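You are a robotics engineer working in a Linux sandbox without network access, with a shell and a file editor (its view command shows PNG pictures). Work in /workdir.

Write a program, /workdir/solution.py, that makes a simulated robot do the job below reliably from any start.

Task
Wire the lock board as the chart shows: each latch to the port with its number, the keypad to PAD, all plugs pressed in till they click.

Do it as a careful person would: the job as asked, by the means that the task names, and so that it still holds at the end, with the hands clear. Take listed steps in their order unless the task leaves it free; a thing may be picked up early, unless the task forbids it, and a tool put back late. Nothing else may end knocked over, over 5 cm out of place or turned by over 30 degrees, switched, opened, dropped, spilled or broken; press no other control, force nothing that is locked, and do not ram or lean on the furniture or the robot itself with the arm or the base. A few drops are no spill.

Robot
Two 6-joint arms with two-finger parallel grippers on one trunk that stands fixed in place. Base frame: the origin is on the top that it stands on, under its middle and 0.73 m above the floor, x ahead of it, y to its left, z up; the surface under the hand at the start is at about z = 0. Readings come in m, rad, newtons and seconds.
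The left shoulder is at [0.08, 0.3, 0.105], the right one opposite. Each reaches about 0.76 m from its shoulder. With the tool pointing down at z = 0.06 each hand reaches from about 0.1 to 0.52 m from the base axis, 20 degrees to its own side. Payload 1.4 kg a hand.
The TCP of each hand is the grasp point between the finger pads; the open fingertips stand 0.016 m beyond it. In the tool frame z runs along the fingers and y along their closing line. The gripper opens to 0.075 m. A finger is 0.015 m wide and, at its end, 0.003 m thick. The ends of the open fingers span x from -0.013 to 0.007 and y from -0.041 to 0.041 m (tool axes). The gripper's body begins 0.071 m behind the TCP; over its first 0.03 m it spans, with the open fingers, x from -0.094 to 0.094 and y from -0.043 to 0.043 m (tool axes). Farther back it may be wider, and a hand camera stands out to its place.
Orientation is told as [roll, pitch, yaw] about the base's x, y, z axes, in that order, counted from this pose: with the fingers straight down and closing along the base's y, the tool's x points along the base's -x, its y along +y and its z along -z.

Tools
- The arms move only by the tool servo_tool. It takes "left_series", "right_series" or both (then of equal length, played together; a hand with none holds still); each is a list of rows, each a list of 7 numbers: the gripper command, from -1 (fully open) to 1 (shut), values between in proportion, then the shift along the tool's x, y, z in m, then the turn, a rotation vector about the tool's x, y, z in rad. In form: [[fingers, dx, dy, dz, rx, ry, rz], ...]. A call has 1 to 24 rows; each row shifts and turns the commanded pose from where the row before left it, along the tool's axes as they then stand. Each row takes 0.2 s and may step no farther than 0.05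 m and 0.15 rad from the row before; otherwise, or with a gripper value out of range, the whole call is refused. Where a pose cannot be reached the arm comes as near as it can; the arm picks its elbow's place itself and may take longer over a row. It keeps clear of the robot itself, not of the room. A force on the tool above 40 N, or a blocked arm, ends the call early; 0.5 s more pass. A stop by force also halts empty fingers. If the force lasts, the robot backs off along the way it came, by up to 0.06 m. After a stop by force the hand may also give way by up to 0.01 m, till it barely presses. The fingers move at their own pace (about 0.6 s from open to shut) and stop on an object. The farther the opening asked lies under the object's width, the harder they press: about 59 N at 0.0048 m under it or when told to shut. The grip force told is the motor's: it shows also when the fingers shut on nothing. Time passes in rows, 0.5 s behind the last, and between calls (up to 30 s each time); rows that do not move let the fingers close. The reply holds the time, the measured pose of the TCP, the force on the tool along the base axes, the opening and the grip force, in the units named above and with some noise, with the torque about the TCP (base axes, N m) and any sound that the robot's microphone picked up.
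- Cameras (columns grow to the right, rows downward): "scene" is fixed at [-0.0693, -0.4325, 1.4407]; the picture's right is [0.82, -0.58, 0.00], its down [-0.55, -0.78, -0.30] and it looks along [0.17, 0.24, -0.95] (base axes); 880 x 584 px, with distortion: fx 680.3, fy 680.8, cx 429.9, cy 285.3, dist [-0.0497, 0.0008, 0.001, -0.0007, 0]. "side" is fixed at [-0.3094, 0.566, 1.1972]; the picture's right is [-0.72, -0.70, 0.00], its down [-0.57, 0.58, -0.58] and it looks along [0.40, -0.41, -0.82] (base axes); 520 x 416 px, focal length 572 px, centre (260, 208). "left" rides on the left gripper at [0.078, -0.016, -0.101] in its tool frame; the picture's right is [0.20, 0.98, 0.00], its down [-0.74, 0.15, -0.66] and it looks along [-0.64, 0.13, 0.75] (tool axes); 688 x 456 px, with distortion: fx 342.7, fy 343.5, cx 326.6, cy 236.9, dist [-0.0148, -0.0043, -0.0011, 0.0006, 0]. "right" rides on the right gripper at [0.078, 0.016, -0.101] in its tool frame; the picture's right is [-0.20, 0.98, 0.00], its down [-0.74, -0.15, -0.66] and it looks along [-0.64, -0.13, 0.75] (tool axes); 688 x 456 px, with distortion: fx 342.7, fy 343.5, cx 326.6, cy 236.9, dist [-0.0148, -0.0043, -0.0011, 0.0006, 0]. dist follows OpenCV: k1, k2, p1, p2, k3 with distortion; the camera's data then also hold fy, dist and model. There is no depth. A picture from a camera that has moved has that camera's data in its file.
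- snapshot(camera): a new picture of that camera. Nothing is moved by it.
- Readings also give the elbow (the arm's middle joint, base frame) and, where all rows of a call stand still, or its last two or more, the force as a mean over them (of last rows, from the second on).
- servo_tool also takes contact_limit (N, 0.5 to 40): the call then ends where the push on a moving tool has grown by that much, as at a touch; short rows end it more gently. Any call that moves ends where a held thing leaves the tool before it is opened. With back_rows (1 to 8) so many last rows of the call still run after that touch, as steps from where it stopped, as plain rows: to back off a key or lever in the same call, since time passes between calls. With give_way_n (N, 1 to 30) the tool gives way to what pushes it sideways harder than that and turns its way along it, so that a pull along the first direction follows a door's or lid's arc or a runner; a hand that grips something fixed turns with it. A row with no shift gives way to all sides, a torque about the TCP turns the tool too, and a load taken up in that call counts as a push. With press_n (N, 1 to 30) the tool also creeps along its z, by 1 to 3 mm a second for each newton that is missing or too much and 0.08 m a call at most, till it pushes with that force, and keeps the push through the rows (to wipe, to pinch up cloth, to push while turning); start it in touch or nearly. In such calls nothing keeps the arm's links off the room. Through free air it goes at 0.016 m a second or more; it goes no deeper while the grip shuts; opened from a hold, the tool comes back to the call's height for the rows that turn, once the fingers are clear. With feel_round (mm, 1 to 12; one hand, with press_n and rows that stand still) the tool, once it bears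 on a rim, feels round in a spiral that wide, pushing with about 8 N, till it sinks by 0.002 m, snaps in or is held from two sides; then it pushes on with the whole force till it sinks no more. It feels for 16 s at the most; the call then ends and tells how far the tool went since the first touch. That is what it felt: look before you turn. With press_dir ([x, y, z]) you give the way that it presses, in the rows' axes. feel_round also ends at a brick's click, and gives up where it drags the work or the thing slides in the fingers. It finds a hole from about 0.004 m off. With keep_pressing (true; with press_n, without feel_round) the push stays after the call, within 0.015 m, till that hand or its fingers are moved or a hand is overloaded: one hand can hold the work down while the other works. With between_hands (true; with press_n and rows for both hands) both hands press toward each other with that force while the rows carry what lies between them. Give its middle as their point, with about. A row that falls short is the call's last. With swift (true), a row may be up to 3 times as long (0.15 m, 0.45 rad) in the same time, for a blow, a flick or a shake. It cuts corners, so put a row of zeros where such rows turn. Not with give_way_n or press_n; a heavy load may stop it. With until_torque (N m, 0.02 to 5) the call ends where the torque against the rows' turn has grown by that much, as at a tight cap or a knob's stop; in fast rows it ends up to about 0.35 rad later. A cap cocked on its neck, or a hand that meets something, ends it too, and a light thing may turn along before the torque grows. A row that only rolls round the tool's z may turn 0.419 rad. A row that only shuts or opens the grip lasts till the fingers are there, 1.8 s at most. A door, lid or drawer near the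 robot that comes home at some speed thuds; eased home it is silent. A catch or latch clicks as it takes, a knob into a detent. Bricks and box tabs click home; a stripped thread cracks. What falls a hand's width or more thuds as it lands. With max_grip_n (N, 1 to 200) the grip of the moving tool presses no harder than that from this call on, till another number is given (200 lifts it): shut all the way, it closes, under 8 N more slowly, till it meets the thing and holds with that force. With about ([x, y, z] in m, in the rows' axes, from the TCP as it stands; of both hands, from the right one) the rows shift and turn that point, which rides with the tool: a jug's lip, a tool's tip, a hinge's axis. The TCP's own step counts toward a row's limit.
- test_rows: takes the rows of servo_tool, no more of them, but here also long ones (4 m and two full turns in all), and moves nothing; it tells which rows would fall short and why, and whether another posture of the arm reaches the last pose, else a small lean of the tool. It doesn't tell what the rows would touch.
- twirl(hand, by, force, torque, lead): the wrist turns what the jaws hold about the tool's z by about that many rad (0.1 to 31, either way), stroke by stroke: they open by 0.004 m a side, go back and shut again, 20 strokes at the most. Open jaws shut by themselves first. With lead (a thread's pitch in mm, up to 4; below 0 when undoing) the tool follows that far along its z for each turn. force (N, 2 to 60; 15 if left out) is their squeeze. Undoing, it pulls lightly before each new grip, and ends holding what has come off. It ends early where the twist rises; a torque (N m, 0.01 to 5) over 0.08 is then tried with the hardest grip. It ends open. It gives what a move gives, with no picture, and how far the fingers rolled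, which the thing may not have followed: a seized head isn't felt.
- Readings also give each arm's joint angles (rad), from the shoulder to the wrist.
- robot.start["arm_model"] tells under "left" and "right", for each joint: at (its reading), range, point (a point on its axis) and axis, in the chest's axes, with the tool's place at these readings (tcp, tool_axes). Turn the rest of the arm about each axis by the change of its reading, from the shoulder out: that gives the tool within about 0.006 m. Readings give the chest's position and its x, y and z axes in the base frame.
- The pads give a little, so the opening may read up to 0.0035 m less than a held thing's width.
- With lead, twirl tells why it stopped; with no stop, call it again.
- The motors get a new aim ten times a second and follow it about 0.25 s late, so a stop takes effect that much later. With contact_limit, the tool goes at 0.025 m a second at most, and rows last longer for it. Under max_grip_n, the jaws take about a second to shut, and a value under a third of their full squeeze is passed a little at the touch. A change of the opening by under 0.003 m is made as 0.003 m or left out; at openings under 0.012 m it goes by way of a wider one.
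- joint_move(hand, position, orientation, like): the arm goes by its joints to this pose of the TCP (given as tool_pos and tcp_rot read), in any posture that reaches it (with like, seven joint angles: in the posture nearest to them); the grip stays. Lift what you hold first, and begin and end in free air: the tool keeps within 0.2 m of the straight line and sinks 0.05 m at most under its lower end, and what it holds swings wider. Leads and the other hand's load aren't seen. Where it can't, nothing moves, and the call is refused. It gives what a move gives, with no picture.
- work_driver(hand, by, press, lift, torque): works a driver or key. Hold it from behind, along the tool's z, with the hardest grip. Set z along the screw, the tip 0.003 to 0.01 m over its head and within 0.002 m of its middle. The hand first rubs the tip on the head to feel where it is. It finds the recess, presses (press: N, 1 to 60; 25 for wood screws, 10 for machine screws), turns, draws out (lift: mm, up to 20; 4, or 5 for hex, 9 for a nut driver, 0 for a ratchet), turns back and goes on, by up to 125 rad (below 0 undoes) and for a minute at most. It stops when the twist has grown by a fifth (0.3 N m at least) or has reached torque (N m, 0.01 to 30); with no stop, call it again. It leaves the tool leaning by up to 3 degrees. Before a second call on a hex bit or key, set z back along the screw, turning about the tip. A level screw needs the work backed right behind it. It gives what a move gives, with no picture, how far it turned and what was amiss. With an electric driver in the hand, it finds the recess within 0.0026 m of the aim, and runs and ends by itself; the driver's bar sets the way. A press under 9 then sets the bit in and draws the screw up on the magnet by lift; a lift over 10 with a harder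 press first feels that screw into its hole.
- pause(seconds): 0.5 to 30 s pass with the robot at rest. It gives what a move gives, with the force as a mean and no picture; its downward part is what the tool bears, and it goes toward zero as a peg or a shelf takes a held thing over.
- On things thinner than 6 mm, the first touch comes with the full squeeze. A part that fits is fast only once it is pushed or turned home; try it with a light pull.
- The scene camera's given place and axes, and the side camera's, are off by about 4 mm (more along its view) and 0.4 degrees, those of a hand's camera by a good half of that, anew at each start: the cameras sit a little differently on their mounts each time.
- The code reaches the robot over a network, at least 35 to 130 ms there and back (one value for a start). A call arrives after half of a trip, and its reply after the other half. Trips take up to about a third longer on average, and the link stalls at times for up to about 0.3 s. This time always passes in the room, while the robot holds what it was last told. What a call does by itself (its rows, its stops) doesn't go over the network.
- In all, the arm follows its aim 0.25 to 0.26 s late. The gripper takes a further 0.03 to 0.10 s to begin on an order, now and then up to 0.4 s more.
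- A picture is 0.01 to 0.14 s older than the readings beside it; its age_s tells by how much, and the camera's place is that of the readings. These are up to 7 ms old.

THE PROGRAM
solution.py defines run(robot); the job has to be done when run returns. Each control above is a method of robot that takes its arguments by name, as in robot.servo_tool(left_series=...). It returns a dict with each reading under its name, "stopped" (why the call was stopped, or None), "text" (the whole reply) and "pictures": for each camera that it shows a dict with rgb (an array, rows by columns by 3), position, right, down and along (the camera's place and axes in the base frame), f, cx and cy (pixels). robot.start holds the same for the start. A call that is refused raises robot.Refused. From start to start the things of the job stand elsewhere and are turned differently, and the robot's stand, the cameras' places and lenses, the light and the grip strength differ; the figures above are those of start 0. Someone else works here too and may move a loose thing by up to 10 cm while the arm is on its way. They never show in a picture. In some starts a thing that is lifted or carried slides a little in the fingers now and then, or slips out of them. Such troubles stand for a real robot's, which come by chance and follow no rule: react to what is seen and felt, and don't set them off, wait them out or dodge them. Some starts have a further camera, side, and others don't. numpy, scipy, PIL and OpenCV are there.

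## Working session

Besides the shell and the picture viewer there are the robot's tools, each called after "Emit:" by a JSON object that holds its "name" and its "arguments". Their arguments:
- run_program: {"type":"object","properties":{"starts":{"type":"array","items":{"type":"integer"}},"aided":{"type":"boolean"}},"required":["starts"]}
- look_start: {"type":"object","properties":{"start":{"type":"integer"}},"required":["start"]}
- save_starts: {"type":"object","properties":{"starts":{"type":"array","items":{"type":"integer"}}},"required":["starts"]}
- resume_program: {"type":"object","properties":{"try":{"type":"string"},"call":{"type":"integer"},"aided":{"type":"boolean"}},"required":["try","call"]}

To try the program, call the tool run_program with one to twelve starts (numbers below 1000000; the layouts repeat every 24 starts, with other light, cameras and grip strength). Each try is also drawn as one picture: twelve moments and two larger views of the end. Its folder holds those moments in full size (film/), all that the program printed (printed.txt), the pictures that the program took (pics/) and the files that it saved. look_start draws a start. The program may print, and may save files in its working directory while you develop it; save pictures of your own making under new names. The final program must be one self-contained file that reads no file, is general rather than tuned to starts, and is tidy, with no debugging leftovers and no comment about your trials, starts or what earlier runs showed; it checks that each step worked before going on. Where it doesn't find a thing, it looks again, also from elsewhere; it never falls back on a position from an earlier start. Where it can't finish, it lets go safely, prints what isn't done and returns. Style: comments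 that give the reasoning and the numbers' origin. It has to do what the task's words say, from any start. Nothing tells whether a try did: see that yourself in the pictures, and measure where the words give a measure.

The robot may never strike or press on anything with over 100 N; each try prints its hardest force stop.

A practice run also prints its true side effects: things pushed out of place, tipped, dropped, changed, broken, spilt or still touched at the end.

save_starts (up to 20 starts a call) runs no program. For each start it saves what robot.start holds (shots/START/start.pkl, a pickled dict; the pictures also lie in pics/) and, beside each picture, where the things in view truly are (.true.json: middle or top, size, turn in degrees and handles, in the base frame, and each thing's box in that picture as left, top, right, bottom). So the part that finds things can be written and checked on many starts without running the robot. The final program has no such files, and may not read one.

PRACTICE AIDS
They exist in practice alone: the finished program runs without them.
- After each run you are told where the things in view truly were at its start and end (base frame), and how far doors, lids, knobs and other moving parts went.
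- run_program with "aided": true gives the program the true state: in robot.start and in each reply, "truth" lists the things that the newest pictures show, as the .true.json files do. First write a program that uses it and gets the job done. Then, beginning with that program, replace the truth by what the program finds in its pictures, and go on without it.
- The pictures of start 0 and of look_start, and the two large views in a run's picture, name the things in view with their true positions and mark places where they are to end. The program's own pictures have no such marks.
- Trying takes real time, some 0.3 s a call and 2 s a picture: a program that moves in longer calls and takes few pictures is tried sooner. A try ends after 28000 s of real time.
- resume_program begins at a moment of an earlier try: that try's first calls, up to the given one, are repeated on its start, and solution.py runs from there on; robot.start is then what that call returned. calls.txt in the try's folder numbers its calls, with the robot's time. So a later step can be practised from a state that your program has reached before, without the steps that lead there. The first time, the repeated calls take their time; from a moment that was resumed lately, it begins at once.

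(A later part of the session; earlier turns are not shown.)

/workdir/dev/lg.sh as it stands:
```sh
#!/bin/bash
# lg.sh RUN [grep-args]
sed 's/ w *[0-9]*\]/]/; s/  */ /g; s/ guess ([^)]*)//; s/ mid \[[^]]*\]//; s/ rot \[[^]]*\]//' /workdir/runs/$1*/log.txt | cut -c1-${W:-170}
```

```bash
cd /workdir; W=170 dev/lg.sh 026_start7 | grep -v "^\[[ 0-9.]*\] *\(held\|bear\|grasp\|cp\)" | head -230
```

```text
[ 3 5.8] plate [402.8 256.5 18. ] 0.0 chart (np.float64(-220.0), np.float64(230.0)) spots 252 mounts [array([ 80.8, -18.6, -107.4]), array([ 79.1, 14.7, -100. ])]
[ 3 5.8] === CONNECT blue keypad None
[ 5 10.8] v1 right [ -92.8 -146.5 140.6] f-119 t-29 r-2 marks 26 d[-4.3 1.1 -6.9] 
[ 8 18.1] v2 right [ -38.3 -555.2 179.2] f60 t30 r-0 marks 0 d[0. 0. 0.] 
[ 8 18.1] plugs (0.2s) b[ -82.2 -530.6 7. ] hd179 tl90 y0.0 q0.91; b[ -81.6 -483.7 6.9] hd179 tl90 y0.0 q0.81
[ 8 18.1] best of 2: 11.7 b[ -81.6 -483.7 6.9] hd179 tl90 y0.0 q0.81 right [ -77.7 -483.9 17.1] f179 t5 r1
[ 10 24.6] v3 right [ -71.4 -483.9 73.1] f179 t5 r1 marks 0 d[0. 0. 0.] 
[ 10 24.6] track b[ -82.8 -482.1 2.6] hd-180 tl90 y0.0 q0.90 
[ 12 26.4] v4 right [ -77.3 -481.2 31. ] f-180 t5 r-1 marks 0 d[0. 0. 0.] 
[ 12 26.4] track b[ -82.4 -481.2 1.9] hd-180 tl90 y0.0 q0.88 
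[ 16 30.0] v5 right [ -72.1 -480.9 64.6] f-180 t6 r-2 marks 0 d[0. 0. 0.] 
[ 16 30.0] TURN (x2.1 y-0.1 z13.4 a82) -> 25 at [-112. -132. 18.] way [ 0. -1. 0.] tilts [-30. -20.]
[ 18 34.9] v6 right [-110.8 -112.2 63.8] f-90 t-29 r-0 marks 20 d[ 2.3 -0.6 -1. ] 
[ 22 39.1] v7 right [-114.3 -121.3 43.2] f-90 t-27 r1 marks 23 d[-2.3 1.6 0.6] 
[ 24 41.0] v8 right [-113.6 -128.2 46.4] f-90 t-24 r0 marks 24 d[0.2 0.3 0.7] 
[ 26 42.9] v9 right [-112.4 -135.4 46.5] f-90 t-21 r0 marks 23 d[ 0.3 0.2 -0.1] 
[ 28 45.7] INSERT keypad (x-5.2 y0.1 z16.9 a26) facing 270
[ 30 46.7] v10 right [-151.4 -110.3 76.3] f-90 t-25 r-0 marks 24 d[ 1.7 -2. -1.6] 
[ 31 50.0] land [-150.8 -97.5 17.3] F [-0.1 -0.3 6. ]
[ 32 50.0] v11 right [-151.3 -108.9 56. ] f-90 t-27 r0 marks 23 d[-0.8 0.8 0.8] TIP [-151.6 -96.6 18.2]
[ 32 50.0] GAUGED (x-5.4 y0.1 z17.3 a27) tip [-151.5 -96.3 18. ]
[ 33 53.3] land [-166.2 -96.9 18.4] F [1.5 4.1 9.4]
[ 34 53.3] v12 right [-166.3 -109.8 56.1] f-90 t-27 r0 marks 19 d[-0.4 -0.3 -0.3] TIP [-166.7 -97.3 18.1]
[ 35 56.6] land [-164.1 -95.3 15.3] F [-1.3 0.3 4.3]
[ 36 56.6] v13 right [-164.3 -107.6 53.6] f-90 t-27 r-0 marks 19 d[-0.2 0.5 0.4] TIP [-164.3 -94.7 15.7]
[ 37 58.3] !! servo_tool heard snap stopped None
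[ 40 62.4] === CONNECT blue PAD keypad
[ 42 66.5] v14 right [-192.7 -162.6 159.5] f-1 t29 r-2 marks 14 d[-0.4 -1.6 -2.7] 
[ 42 66.5] plugs (0.1s) 
[ 44 72.1] v15 right [-214.4 -252.9 173.4] f-120 t-31 r0 marks 30 d[-1.5 0.8 3.5] 
[ 44 72.1] plugs (0.1s) b[ -66.9 -239. 8.7] hd-87 tl90 y0.0 q0.78
[ 44 72.1] trace b[ -66.9 -239. 8.7] hd-87 tl90 y0.0 q0.78 steps 49 misfit 0.45 last [ -68. -216.8 7.6] zmax 71
[ 44 72.1] best of 1: 9.1 b[ -66.9 -239. 8.7] hd-87 tl90 y0.0 q0.78 left [ -67.4 -229.5 14.9] f93 t-35 r-0
[ 47 80.1] v16 left [-49.4 95.2 129.6] f-58 t31 r0 marks 25 d[-5.7 7.3 -0.5] 
[ 50 89.1] v17 left [ -74.6 -200.5 58.8] f93 t-34 r-0 marks 7 d[-5.9 -1.7 -0.8] 
[ 50 89.1] track b[ -64.1 -239.3 6.4] hd-88 tl89 y0.0 q0.81 
[ 52 91.3] v18 left [ -65.1 -221.8 31.3] f92 t-24 r-1 marks 5 d[-0.1 0. 0.4] 
[ 52 91.3] track b[ -63.7 -240.6 5.1] hd-87 tl90 y0.0 q0.81 
[ 54 92.9] v19 left [ -66.7 -228.4 32.5] f93 t-15 r2 marks 5 d[ 0.2 -0.2 -0.4] 
[ 54 92.9] track b[ -64.3 -238.5 6.2] hd-88 tl90 y0.0 q0.86 
[ 56 94.2] v20 left [ -65.2 -223. 30.3] f92 t-25 r1 marks 5 d[-1.4 -1. -0.2] 
[ 56 94.2] track b[ -63.6 -241.2 5.1] hd-87 tl90 y0.0 q0.79 
[ 61 98.4] v21 left [ -69.8 -205.4 63.2] f93 t-25 r2 marks 6 d[-0.3 -0.4 -0.3] 
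[ 61 98.4] TURN (x-1.8 y0.1 z13.0 a-65) -> 5 at [ -84. -132. 18.] way [ 0. -1. 0.] tilts [ 13.4 -10. ]
[ 63 100.9] v22 left [ -83.3 -107.2 69.2] f90 t12 r0 marks 19 d[ 1.1 -1.4 -0.7] 
[ 69 107.8] v23 left [ -83. -112.3 43. ] f90 t9 r0 marks 18 d[0.1 1.7 0.5] 
[ 71 110.2] v24 left [ -83.2 -114.9 44.3] f90 t7 r0 marks 17 d[ 0.2 0.4 -0.2] 
[ 73 112.0] v25 left [ -83.1 -122.2 47.4] f89 t4 r1 marks 16 d[-0. 0.3 0.3] 
[ 75 113.8] v26 left [ -82.9 -136.7 47.8] f89 t-4 r1 marks 15 d[-0.3 -0.4 -0.4] 
[ 77 116.4] INSERT PAD (x7.7 y-0.0 z10.6 a5) facing 90
[ 79 117.8] v27 left [-67.6 -9.3 83.7] f90 t-6 r-0 marks 26 d[-0. -2.2 0.9] 
[ 80 121.0] land [-68.2 -0.1 18.9] F [ 2. -1.2 10.9]
[ 81 121.0] v28 left [-67.8 -8.3 53.9] f90 t-4 r-0 marks 24 d[ 0. -0.2 0.4] TIP [-68.1 -0.3 19.2]
[ 81 121.0] GAUGED (x7.9 y-0.0 z10.4 a4) tip [-67.9 -1.2 18. ]
[ 82 124.2] land [-81.5 -0.1 14.1] F [ 1.9 -1.8 7.2]
[ 83 124.2] v29 left [-81.8 -7.5 49.9] f90 t-4 r-0 marks 22 d[-0.3 -0.5 -0.2] TIP [-81.8 -0.6 14. ]
[ 84 126.0] !! servo_tool heard snap stopped None
[ 87 129.6] === CONNECT red latch 2 None
[ 89 134.1] v30 left [-143.7 -360.9 151.3] f-0 t45 r1 marks 9 d[ 0.7 1.9 -1.8] 
[ 89 134.1] plugs (0.6s) r[ 25.7 -306.8 8.3] hd87 tl90 y0.0 q0.94; r[ -21.3 -301.1 8.3] hd85 tl90 y0.0 q0.93; r[ -73.1 -308.5 9.1] hd104 tl90 y0.0 q0.90; r[-118.4 -322.1 
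[ 91 136.2] v31 left [-163.6 -310.8 197.4] f0 t45 r-0 marks 17 d[-0.5 -1.2 -2. ] 
[ 91 136.2] plugs (0.3s) r[ -21.6 -300.7 8. ] hd85 tl90 y0.0 q0.92; r[ -73.2 -308.2 8.6] hd104 tl90 y0.0 q0.92; r[ 25.3 -306.5 8.2] hd87 tl90 y0.0 q0.92; r[-187.6 -315.3 
[ 91 136.2] best of 6: 10.7 r[-118.5 -322.1 7.8] hd102 tl90 y0.0 q0.90 left [-118.2 -324.1 18.5] f102 t-5 r1
[ 93 150.2] v32 left [-118.5 -317.3 75. ] f103 t-5 r1 marks 0 d[0. 0. 0.] 
[ 93 150.2] track r[-117.9 -322.1 5.5] hd102 tl90 y0.0 q0.89 
[ 95 151.8] v33 left [-118.1 -325.6 36.3] f103 t-5 r2 marks 0 d[0. 0. 0.] 
[ 95 151.8] track r[-119.4 -323.1 5.4] hd102 tl90 y0.0 q0.85 
[ 99 155.1] v34 left [-123. -318.8 64.3] f103 t-4 r2 marks 0 d[0. 0. 0.] 
[ 99 155.1] TURN (x0.6 y0.1 z10.1 a93) -> 25 at [ -0.5 -202. 18. ] way [0. 1. 0.] tilts [-41.2 -20. ]
[ 101 157.8] v35 left [ 2.1 -220.5 60.4] f90 t-41 r0 marks 3 d[-0.9 -1. 1.7] 
[ 106 163.4] v36 left [ -2.1 -212.6 36.2] f89 t-37 r0 marks 5 d[-0.6 -1.6 0.8] 
[ 108 165.2] v37 left [ -2.6 -207.3 38.7] f90 t-32 r-1 marks 5 d[-0.2 -0.6 0.4] 
[ 110 166.8] v38 left [ -2.1 -202.5 40. ] f90 t-27 r-1 marks 5 d[-0.2 -0.5 0.1] 
[ 112 168.6] v39 left [ -2. -193.9 41.2] f90 t-21 r-1 marks 6 d[-0. -0.8 0.5] 
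[ 114 171.0] INSERT latch 2 (x-8.6 y-0.2 z14.0 a24) facing 105
[ 116 172.4] v40 left [ 50.8 -137.8 80. ] f105 t-24 r0 marks 4 d[-0.1 0.4 0.5] 
[ 117 175.6] land [ 55.9 -150.8 16.9] F [ 2.8 -1.4 7.1]
[ 118 175.6] v41 left [ 52.8 -137.8 49.4] f105 t-23 r0 marks 3 d[ 0.4 -0.4 1. ] TIP [ 56.3 -151.1 17.9]
[ 118 175.6] GAUGED (x-8.7 y-0.2 z13.9 a23) tip [ 56.2 -150.9 18. ]
[ 119 178.7] land [ 61.9 -149.8 15.6] F [-2.9 -0.3 3.2]
[ 120 178.7] v42 left [ 58.7 -136.8 47.1] f105 t-23 r-0 marks 0 d[0. 0. 0.] TIP [ 61.9 -149.8 15.6]
[ 121 180.4] !! servo_tool heard snap stopped None
[ 124 184.3] === CONNECT red port 2 latch 2
[ 126 186.0] v43 left [ -20.1 -167.6 147.7] f120 t-15 r-0 marks 4 d[-0. 0.8 0.4] 
[ 126 186.0] plugs (0.7s) r[ 25.4 -304.3 8.4] hd86 tl90 y0.0 q0.95; r[ -21.4 -298.9 8.2] hd84 tl90 y0.0 q0.92; r[ 10.2 -235.1 8.3] hd-162 tl90 y1.0 q0.86; r[-186.1 -313.8
[ 128 192.5] v44 left [ 7.2 -164.3 148.8] f-90 t30 r0 marks 19 d[-1. -0.4 0.3] 
[ 128 192.5] plugs (1.0s) r[-186.1 -314.2 8. ] hd93 tl90 y0.0 q0.94; r[-233.7 -317. 7.9] hd93 tl90 y0.0 q0.93; r[ -19.7 -297. 19.7] hd-105 tl42 y0.7 q0.75; r[ 9.7 -235.1 
[ 128 192.5] trace None steps 48 misfit 0.94 last [ 264.3 -247.4 32.4] zmax 86
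[ 130 198.7] v45 left [ 46.8 -203.9 158.8] f-180 t-29 r0 marks 7 d[-0.1 -0. -0.7] 
[ 130 198.7] plugs (0.2s) r[ 221.3 -202.4 17.6] hd4 tl50 y0.3 q0.48
[ 130 198.7] trace r[ 9.7 -235.1 8. ] hd-158 tl89 y0.0 q0.70 steps 49 misfit 0.52 last [ 28.5 -225.5 8.9] zmax 87
[ 130 198.7] best of 1: 11.5 r[ 9.7 -235.1 8. ] hd-158 tl89 y0.0 q0.70 left [ 11.4 -234.2 18.7] f-158 t-6 r-1
[ 132 203.3] v46 left [ 7. -235.7 73.6] f-158 t-6 r-2 marks 20 d[-0.2 0.1 0.1] 
[ 132 203.3] track r[ 9.9 -235.2 8.8] hd-157 tl89 y1.0 q0.87 
[ 134 205.1] v47 left [ 16.4 -230.3 39.8] f-157 t3 r-13 marks 0 d[0. 0. 0.] 
[ 134 205.1] plugs (0.2s) r[ 9.3 -237.2 7.1] hd-157 tl88 y0.2 q0.78
[ 134 205.1] track r[ 9.3 -237.2 7.1] hd-157 tl88 y0.2 q0.78 
[ 136 206.7] v48 left [ 8.5 -235.1 38.1] f-156 t-6 r-4 marks 9 d[ 1.3 1.2 -0.2] 
[ 136 206.7] track r[ 11.1 -236.3 7.7] hd-157 tl89 y1.0 q0.80 
[ 140 210.5] v49 left [ 10.3 -234.1 68. ] f-157 t-6 r-0 marks 20 d[ 1.1 1.1 -0.2] 
[ 140 210.5] TURN (x3.0 y0.0 z8.5 a93 n) -> 25 at [ -0.5 -202. 18. ] way [0. 1. 0.] tilts [-40.6 -20. ]
[ 142 214.9] v50 left [ 0.4 -223.9 61.7] f90 t-41 r-0 marks 0 d[0. 0. 0.] 
[ 146 219.8] v51 left [ -1.5 -210.9 37.5] f90 t-35 r-0 marks 4 d[-0.9 -1.6 0.6] 
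[ 148 221.6] v52 left [ -1.5 -207.5 40.6] f90 t-29 r-1 marks 4 d[-0.4 -0.9 0.5] 
[ 150 223.3] v53 left [ -1.6 -202.7 42.2] f90 t-25 r-1 marks 4 d[ 0.1 -0.6 -0.2] 
[ 152 225.0] v54 left [ -1. -192.3 42.7] f91 t-21 r-1 marks 5 d[-0. -0.4 0.1] 
[ 154 227.6] INSERT port 2 (x-7.5 y-0.4 z15.3 a26 n) facing 135
[ 156 229.9] v55 left [-12.9 33.6 78.6] f135 t-26 r-0 marks 18 d[ 0.6 -1.3 1.2] 
[ 157 233.1] land [-3.9 22.2 17.2] F [ 2. -0.1 11.6]
[ 158 233.1] v56 left [-13.7 32.6 50.8] f135 t-24 r-0 marks 16 d[ 0.4 -0.4 0.7] TIP [-3.4 21.8 17.9]
[ 158 233.1] GAUGED (x-9.2 y-0.2 z15.8 a24 n) tip [-3.7 22.1 18. ]
[ 159 236.4] land [-0.5 28.4 16.5] F [-0.5 -0.4 4.3]
[ 160 236.4] v57 left [-10.8 39.2 49. ] f135 t-25 r-0 marks 16 d[ 0.2 0. -0. ] TIP [-0.4 28.4 16.4]
[ 161 238.1] !! servo_tool heard snap stopped None
[ 164 241.8] === CONNECT red latch 4 None
[ 164 241.8] best of 4: 3.1 r[ -19.7 -297. 19.7] hd-105 tl42 y0.7 q0.75 left [ -21.7 -290.8 26.8] f-179 t-5 r-41
[ 166 245.4] v58 left [ -27.2 -253.8 65.8] f-179 t-4 r-41 marks 0 d[0. 0. 0.] 
[ 166 245.4] plugs (0.2s) r[ -22.8 -303. 7.3] hd85 tl90 y0.0 q0.96; r[ 23.3 -308.1 8.5] hd87 tl90 y0.0 q0.94
[ 166 245.4] track r[ -22.8 -303. 7.3] hd85 tl90 y0.0 q0.96 
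[ 169 251.3] v59 left [ -22.2 -298.8 73.6] f-109 t5 r0 marks 12 d[ 0.6 1.6 -0.6] 
[ 169 251.3] track r[ -21.5 -301.5 7.4] hd84 tl90 y0.0 q0.91 
[ 171 253.4] v60 left [ -21.8 -302.8 37.9] f-110 t6 r-1 marks 3 d[0.6 0.7 0.1] 
[ 171 253.4] track r[ -21.6 -301.8 7. ] hd84 tl89 y0.0 q0.89 
[ 175 257.2] v61 left [ -21.5 -296.5 68.4] f-110 t6 r-0 marks 11 d[-1.2 -0.5 -1.1] 
[ 175 257.2] TURN (x-5.5 y-0.1 z12.5 a-99) -> 5 at [ -35.5 -202. 18. ] way [0.3 0.9 0. ] tilts [ 46.7 -10. ]
[ 177 260.1] v62 left [ -43.7 -219.4 61.5] f-110 t46 r-0 marks 11 d[-0.1 0.2 -0.2] 
[ 183 266.2] v63 left [ -38.3 -216.1 41. ] f-110 t38 r0 marks 12 d[ 0.1 -0.9 -0.2] 
[ 185 268.0] v64 left [ -33.4 -210.5 44.2] f-109 t33 r-0 marks 13 d[-0. -0.4 0.4] 
[ 187 269.8] v65 left [ -31.6 -204.5 44.1] f-109 t24 r-1 marks 13 d[ 0.4 -0.3 -0. ] 
[ 189 271.6] v66 left [ -30.1 -200.8 45.8] f-109 t10 r-0 marks 14 d[ 0.2 -0.8 0.1] 
[ 191 273.5] v67 left [ -29.5 -198. 47.4] f-109 t-4 r-1 marks 14 d[ 0.5 -0.7 0.2] 
[ 193 275.9] INSERT latch 4 (x10.5 y-0.4 z14.2 a-0) facing 45
[ 196 284.6] v68 left [ -30.5 -149.9 83.5] f45 t1 r0 marks 15 d[ 0.2 0.6 -0.7] 
[ 197 287.8] land [ -22.7 -142.8 17.1] F [-1.4 -0.7 7. ]
[ 198 287.8] v69 left [ -30.7 -151.9 54.3] f44 t3 r0 marks 14 d[-0.3 -1.2 0.8] TIP [ -22.9 -144.1 18. ]
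[ 198 287.8] GAUGED (x10.0 y-0.3 z14.8 a-0) tip [ -22.5 -143.8 18. ]
[ 199 291.1] land [ -17.7 -150.1 15.8] F [-1.7 0.3 5.1]
[ 200 291.1] v70 left [ -24.8 -157.2 52.7] f45 t-0 r0 marks 14 d[-0.3 0.1 0.1] TIP [ -17.9 -150. 16. ]
[ 201 292.8] !! servo_tool heard snap stopped None
[ 204 296.4] === CONNECT red port 4 latch 4
[ 206 300.1] v71 left [ -61.4 -181.2 148.3] f120 t-15 r0 marks 5 d[-0. 0.6 0.5] 
[ 206 300.1] plugs (0.2s) r[-187.9 -314.3 8.3] hd93 tl90 y0.0 q0.94; r[ -55.9 -226. 7.9] hd-91 tl89 y1.0 q0.89; r[-227.9 -302. 20.9] hd-130 tl35 y0.4 q0.40
[ 208 306.1] v72 left [ -32.8 -170.7 197.4] f-89 t30 r1 marks 11 d[-0.9 0. -0.4] 
[ 208 306.1] plugs (0.3s) r[-186.4 -314.6 8.3] hd93 tl90 y0.0 q0.95; r[-234. -317.3 8.3] hd93 tl90 y0.0 q0.93; r[ -56.9 -224.6 10.2] hd-90 tl82 y0.1 q0.85
[ 208 306.1] trace r[ -56.9 -224.6 10.2] hd-90 tl82 y0.1 q0.85 steps 50 misfit 0.60 last [ -56.8 -205.2 12.1] zmax 82
[ 208 306.1] best of 1: 9.9 r[ -56.9 -224.6 10.2] hd-90 tl82 y0.1 q0.85 left [ -54.9 -220.5 20.1] f-103 t9 r6
[ 210 310.1] v73 left [ -43.7 -211.7 76.4] f-103 t9 r5 marks 12 d[ 1.3 1.4 -0.1] 
[ 210 310.1] plugs (0.2s) r[ -56.9 -224.8 10.2] hd-89 tl81 y1.0 q0.80
[ 210 310.1] track r[ -56.9 -224.8 10.2] hd-89 tl81 y1.0 q0.80 
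[ 212 312.2] v74 left [ -51.8 -220.7 40.7] f-103 t6 r-3 marks 12 d[ 0.4 1.6 -0.1] 
[ 212 312.2] track r[ -56.8 -224.7 10.4] hd-90 tl82 y1.0 q0.91 
[ 215 315.8] bad grip 0.0
[ 215 315.8] RECOVER <run_path>.Setback: the fingers hold no plug by its body
[ 217 318.5] === CONNECT stop
[ 217 318.5] END seated ['keypad', 'PAD', 'latch 2', 'port 2', 'latch 4']
```

```bash
cd /workdir; W=220 dev/lg.sh 026_start7 | tail -16; cd dev; cat sv.py; python3 sv.py 026_start7 72 73 74
```

```text
[ 206 300.1] plugs (0.2s) r[-187.9 -314.3 8.3] hd93 tl90 y0.0 q0.94; r[ -55.9 -226. 7.9] hd-91 tl89 y1.0 q0.89; r[-227.9 -302. 20.9] hd-130 tl35 y0.4 q0.40
[ 208 306.1] v72 left [ -32.8 -170.7 197.4] f-89 t30 r1 marks 11 d[-0.9 0. -0.4] 
[ 208 306.1] plugs (0.3s) r[-186.4 -314.6 8.3] hd93 tl90 y0.0 q0.95; r[-234. -317.3 8.3] hd93 tl90 y0.0 q0.93; r[ -56.9 -224.6 10.2] hd-90 tl82 y0.1 q0.85
[ 208 306.1] trace r[ -56.9 -224.6 10.2] hd-90 tl82 y0.1 q0.85 steps 50 misfit 0.60 last [ -56.8 -205.2 12.1] zmax 82
[ 208 306.1] best of 1: 9.9 r[ -56.9 -224.6 10.2] hd-90 tl82 y0.1 q0.85 left [ -54.9 -220.5 20.1] f-103 t9 r6
[ 210 310.1] v73 left [ -43.7 -211.7 76.4] f-103 t9 r5 marks 12 d[ 1.3 1.4 -0.1] 
[ 210 310.1] plugs (0.2s) r[ -56.9 -224.8 10.2] hd-89 tl81 y1.0 q0.80
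[ 210 310.1] track r[ -56.9 -224.8 10.2] hd-89 tl81 y1.0 q0.80 
[ 210 310.1] grasp 8.5 [ -56.2 -220.9 20.4] f-103 t6 r-2 (x2.9 y0.0 z10.5 a75) 0.023
[ 212 312.2] v74 left [ -51.8 -220.7 40.7] f-103 t6 r-3 marks 12 d[ 0.4 1.6 -0.1] 
[ 212 312.2] track r[ -56.8 -224.7 10.4] hd-90 tl82 y1.0 q0.91 
[ 212 312.2] grasp 8.1 [ -56.3 -220.7 20.5] f-104 t6 r-3 (x2.9 y0.0 z10.5 a75) 0.023
[ 215 315.8] bad grip 0.0
[ 215 315.8] RECOVER <run_path>.Setback: the fingers hold no plug by its body
[ 217 318.5] === CONNECT stop
[ 217 318.5] END seated ['keypad', 'PAD', 'latch 2', 'port 2', 'latch 4']
# show saved views: sv.py RUN n n n [crop]
from env import *
def loadv(run,n):
    d=pickle.load(open(glob.glob(f'/workdir/runs/{run}*/v/{n:03d}.pkl')[0],'rb')); v=View.__new__(View)
    v.rgb=cv2.imdecode(d['png'],1); v.K,v.dist,v.R,v.t=d['K'],d['dist'],d['R'],d['t']; v.f=v.K[0,0]; v.cues={}; v.d=d
    v.free=np.ones(v.rgb.shape[:2],np.float32)
    for polygon in finger_outlines(v,d['mount'],d['opening']): cv2.fillConvexPoly(v.free,np.round(polygon).astype(np.int32),0.0)
    v.free[355:]=0
    return v
def crop(v,k=2.5):
    im=cv2.resize(logshow(v.rgb)[120:310,250:420],None,fx=k,fy=k,interpolation=cv2.INTER_CUBIC); return im
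if __name__=='__main__':
    run=sys.argv[1]; c='crop' in sys.argv; ims=[]
    for n in [int(a) for a in sys.argv[2:] if a!='crop']:
        v=loadv(run,n); im=crop(v) if c else v.rgb[:370,:,::-1].copy()
        cv2.putText(im,str(n),(5,20),0,.7,(0,255,255),2); ims.append(im)
    grid(ims,4 if c else 2)
```

View /workdir/dev/t.png

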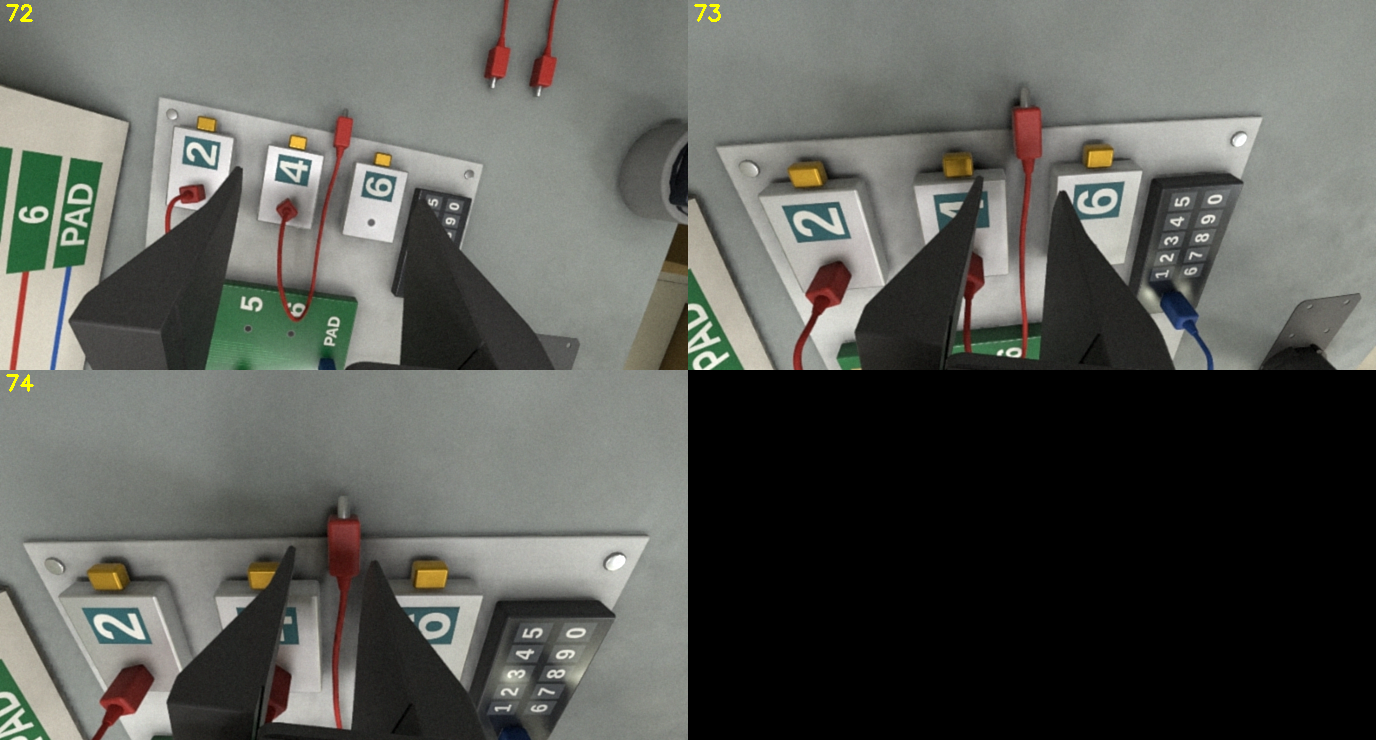

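```bash
cd /workdir/runs/026_start7; tail -8 calls.txt | cut -c1-420; ls film pics | tail -22
```

```text
210 310.2 s snapshot
211 312.2 s servo_tool
212 312.3 s snapshot
213 314.0 s servo_tool
214 314.8 s servo_tool
215 315.8 s servo_tool
216 317.1 s servo_tool
217 318.5 s servo_tool
217_left.json
217_left.png
219_left.json
219_left.png
221_left.json
221_left.png
223_left.json
223_left.png
229_left.json
229_left.png
231_left.json
231_left.png
233_left.json
233_left.png
240_left.json
240_left.png
242_left.json
242_left.png
244_left.json
244_left.png
246_left.json
246_left.png
```

```bash
cd /workdir/runs/026_start7; ls film; python3 -c "
import cv2,glob
for f in sorted(glob.glob('film/*'))[-4:]:
    im=cv2.imread(f); print(f, None if im is None else im.shape)
im=cv2.imread('film.png'); print(im.shape)
"
```

```text
00_0s.png
01_11s.png
02_35s.png
03_53s.png
04_72s.png
05_96s.png
06_116s.png
07_160s.png
08_192s.png
09_226s.png
10_285s.png
11_319s.png
film/08_192s.png (400, 640, 3)
film/09_226s.png (400, 640, 3)
film/10_285s.png (400, 640, 3)
film/11_319s.png (400, 640, 3)
(1000, 1280, 3)
```

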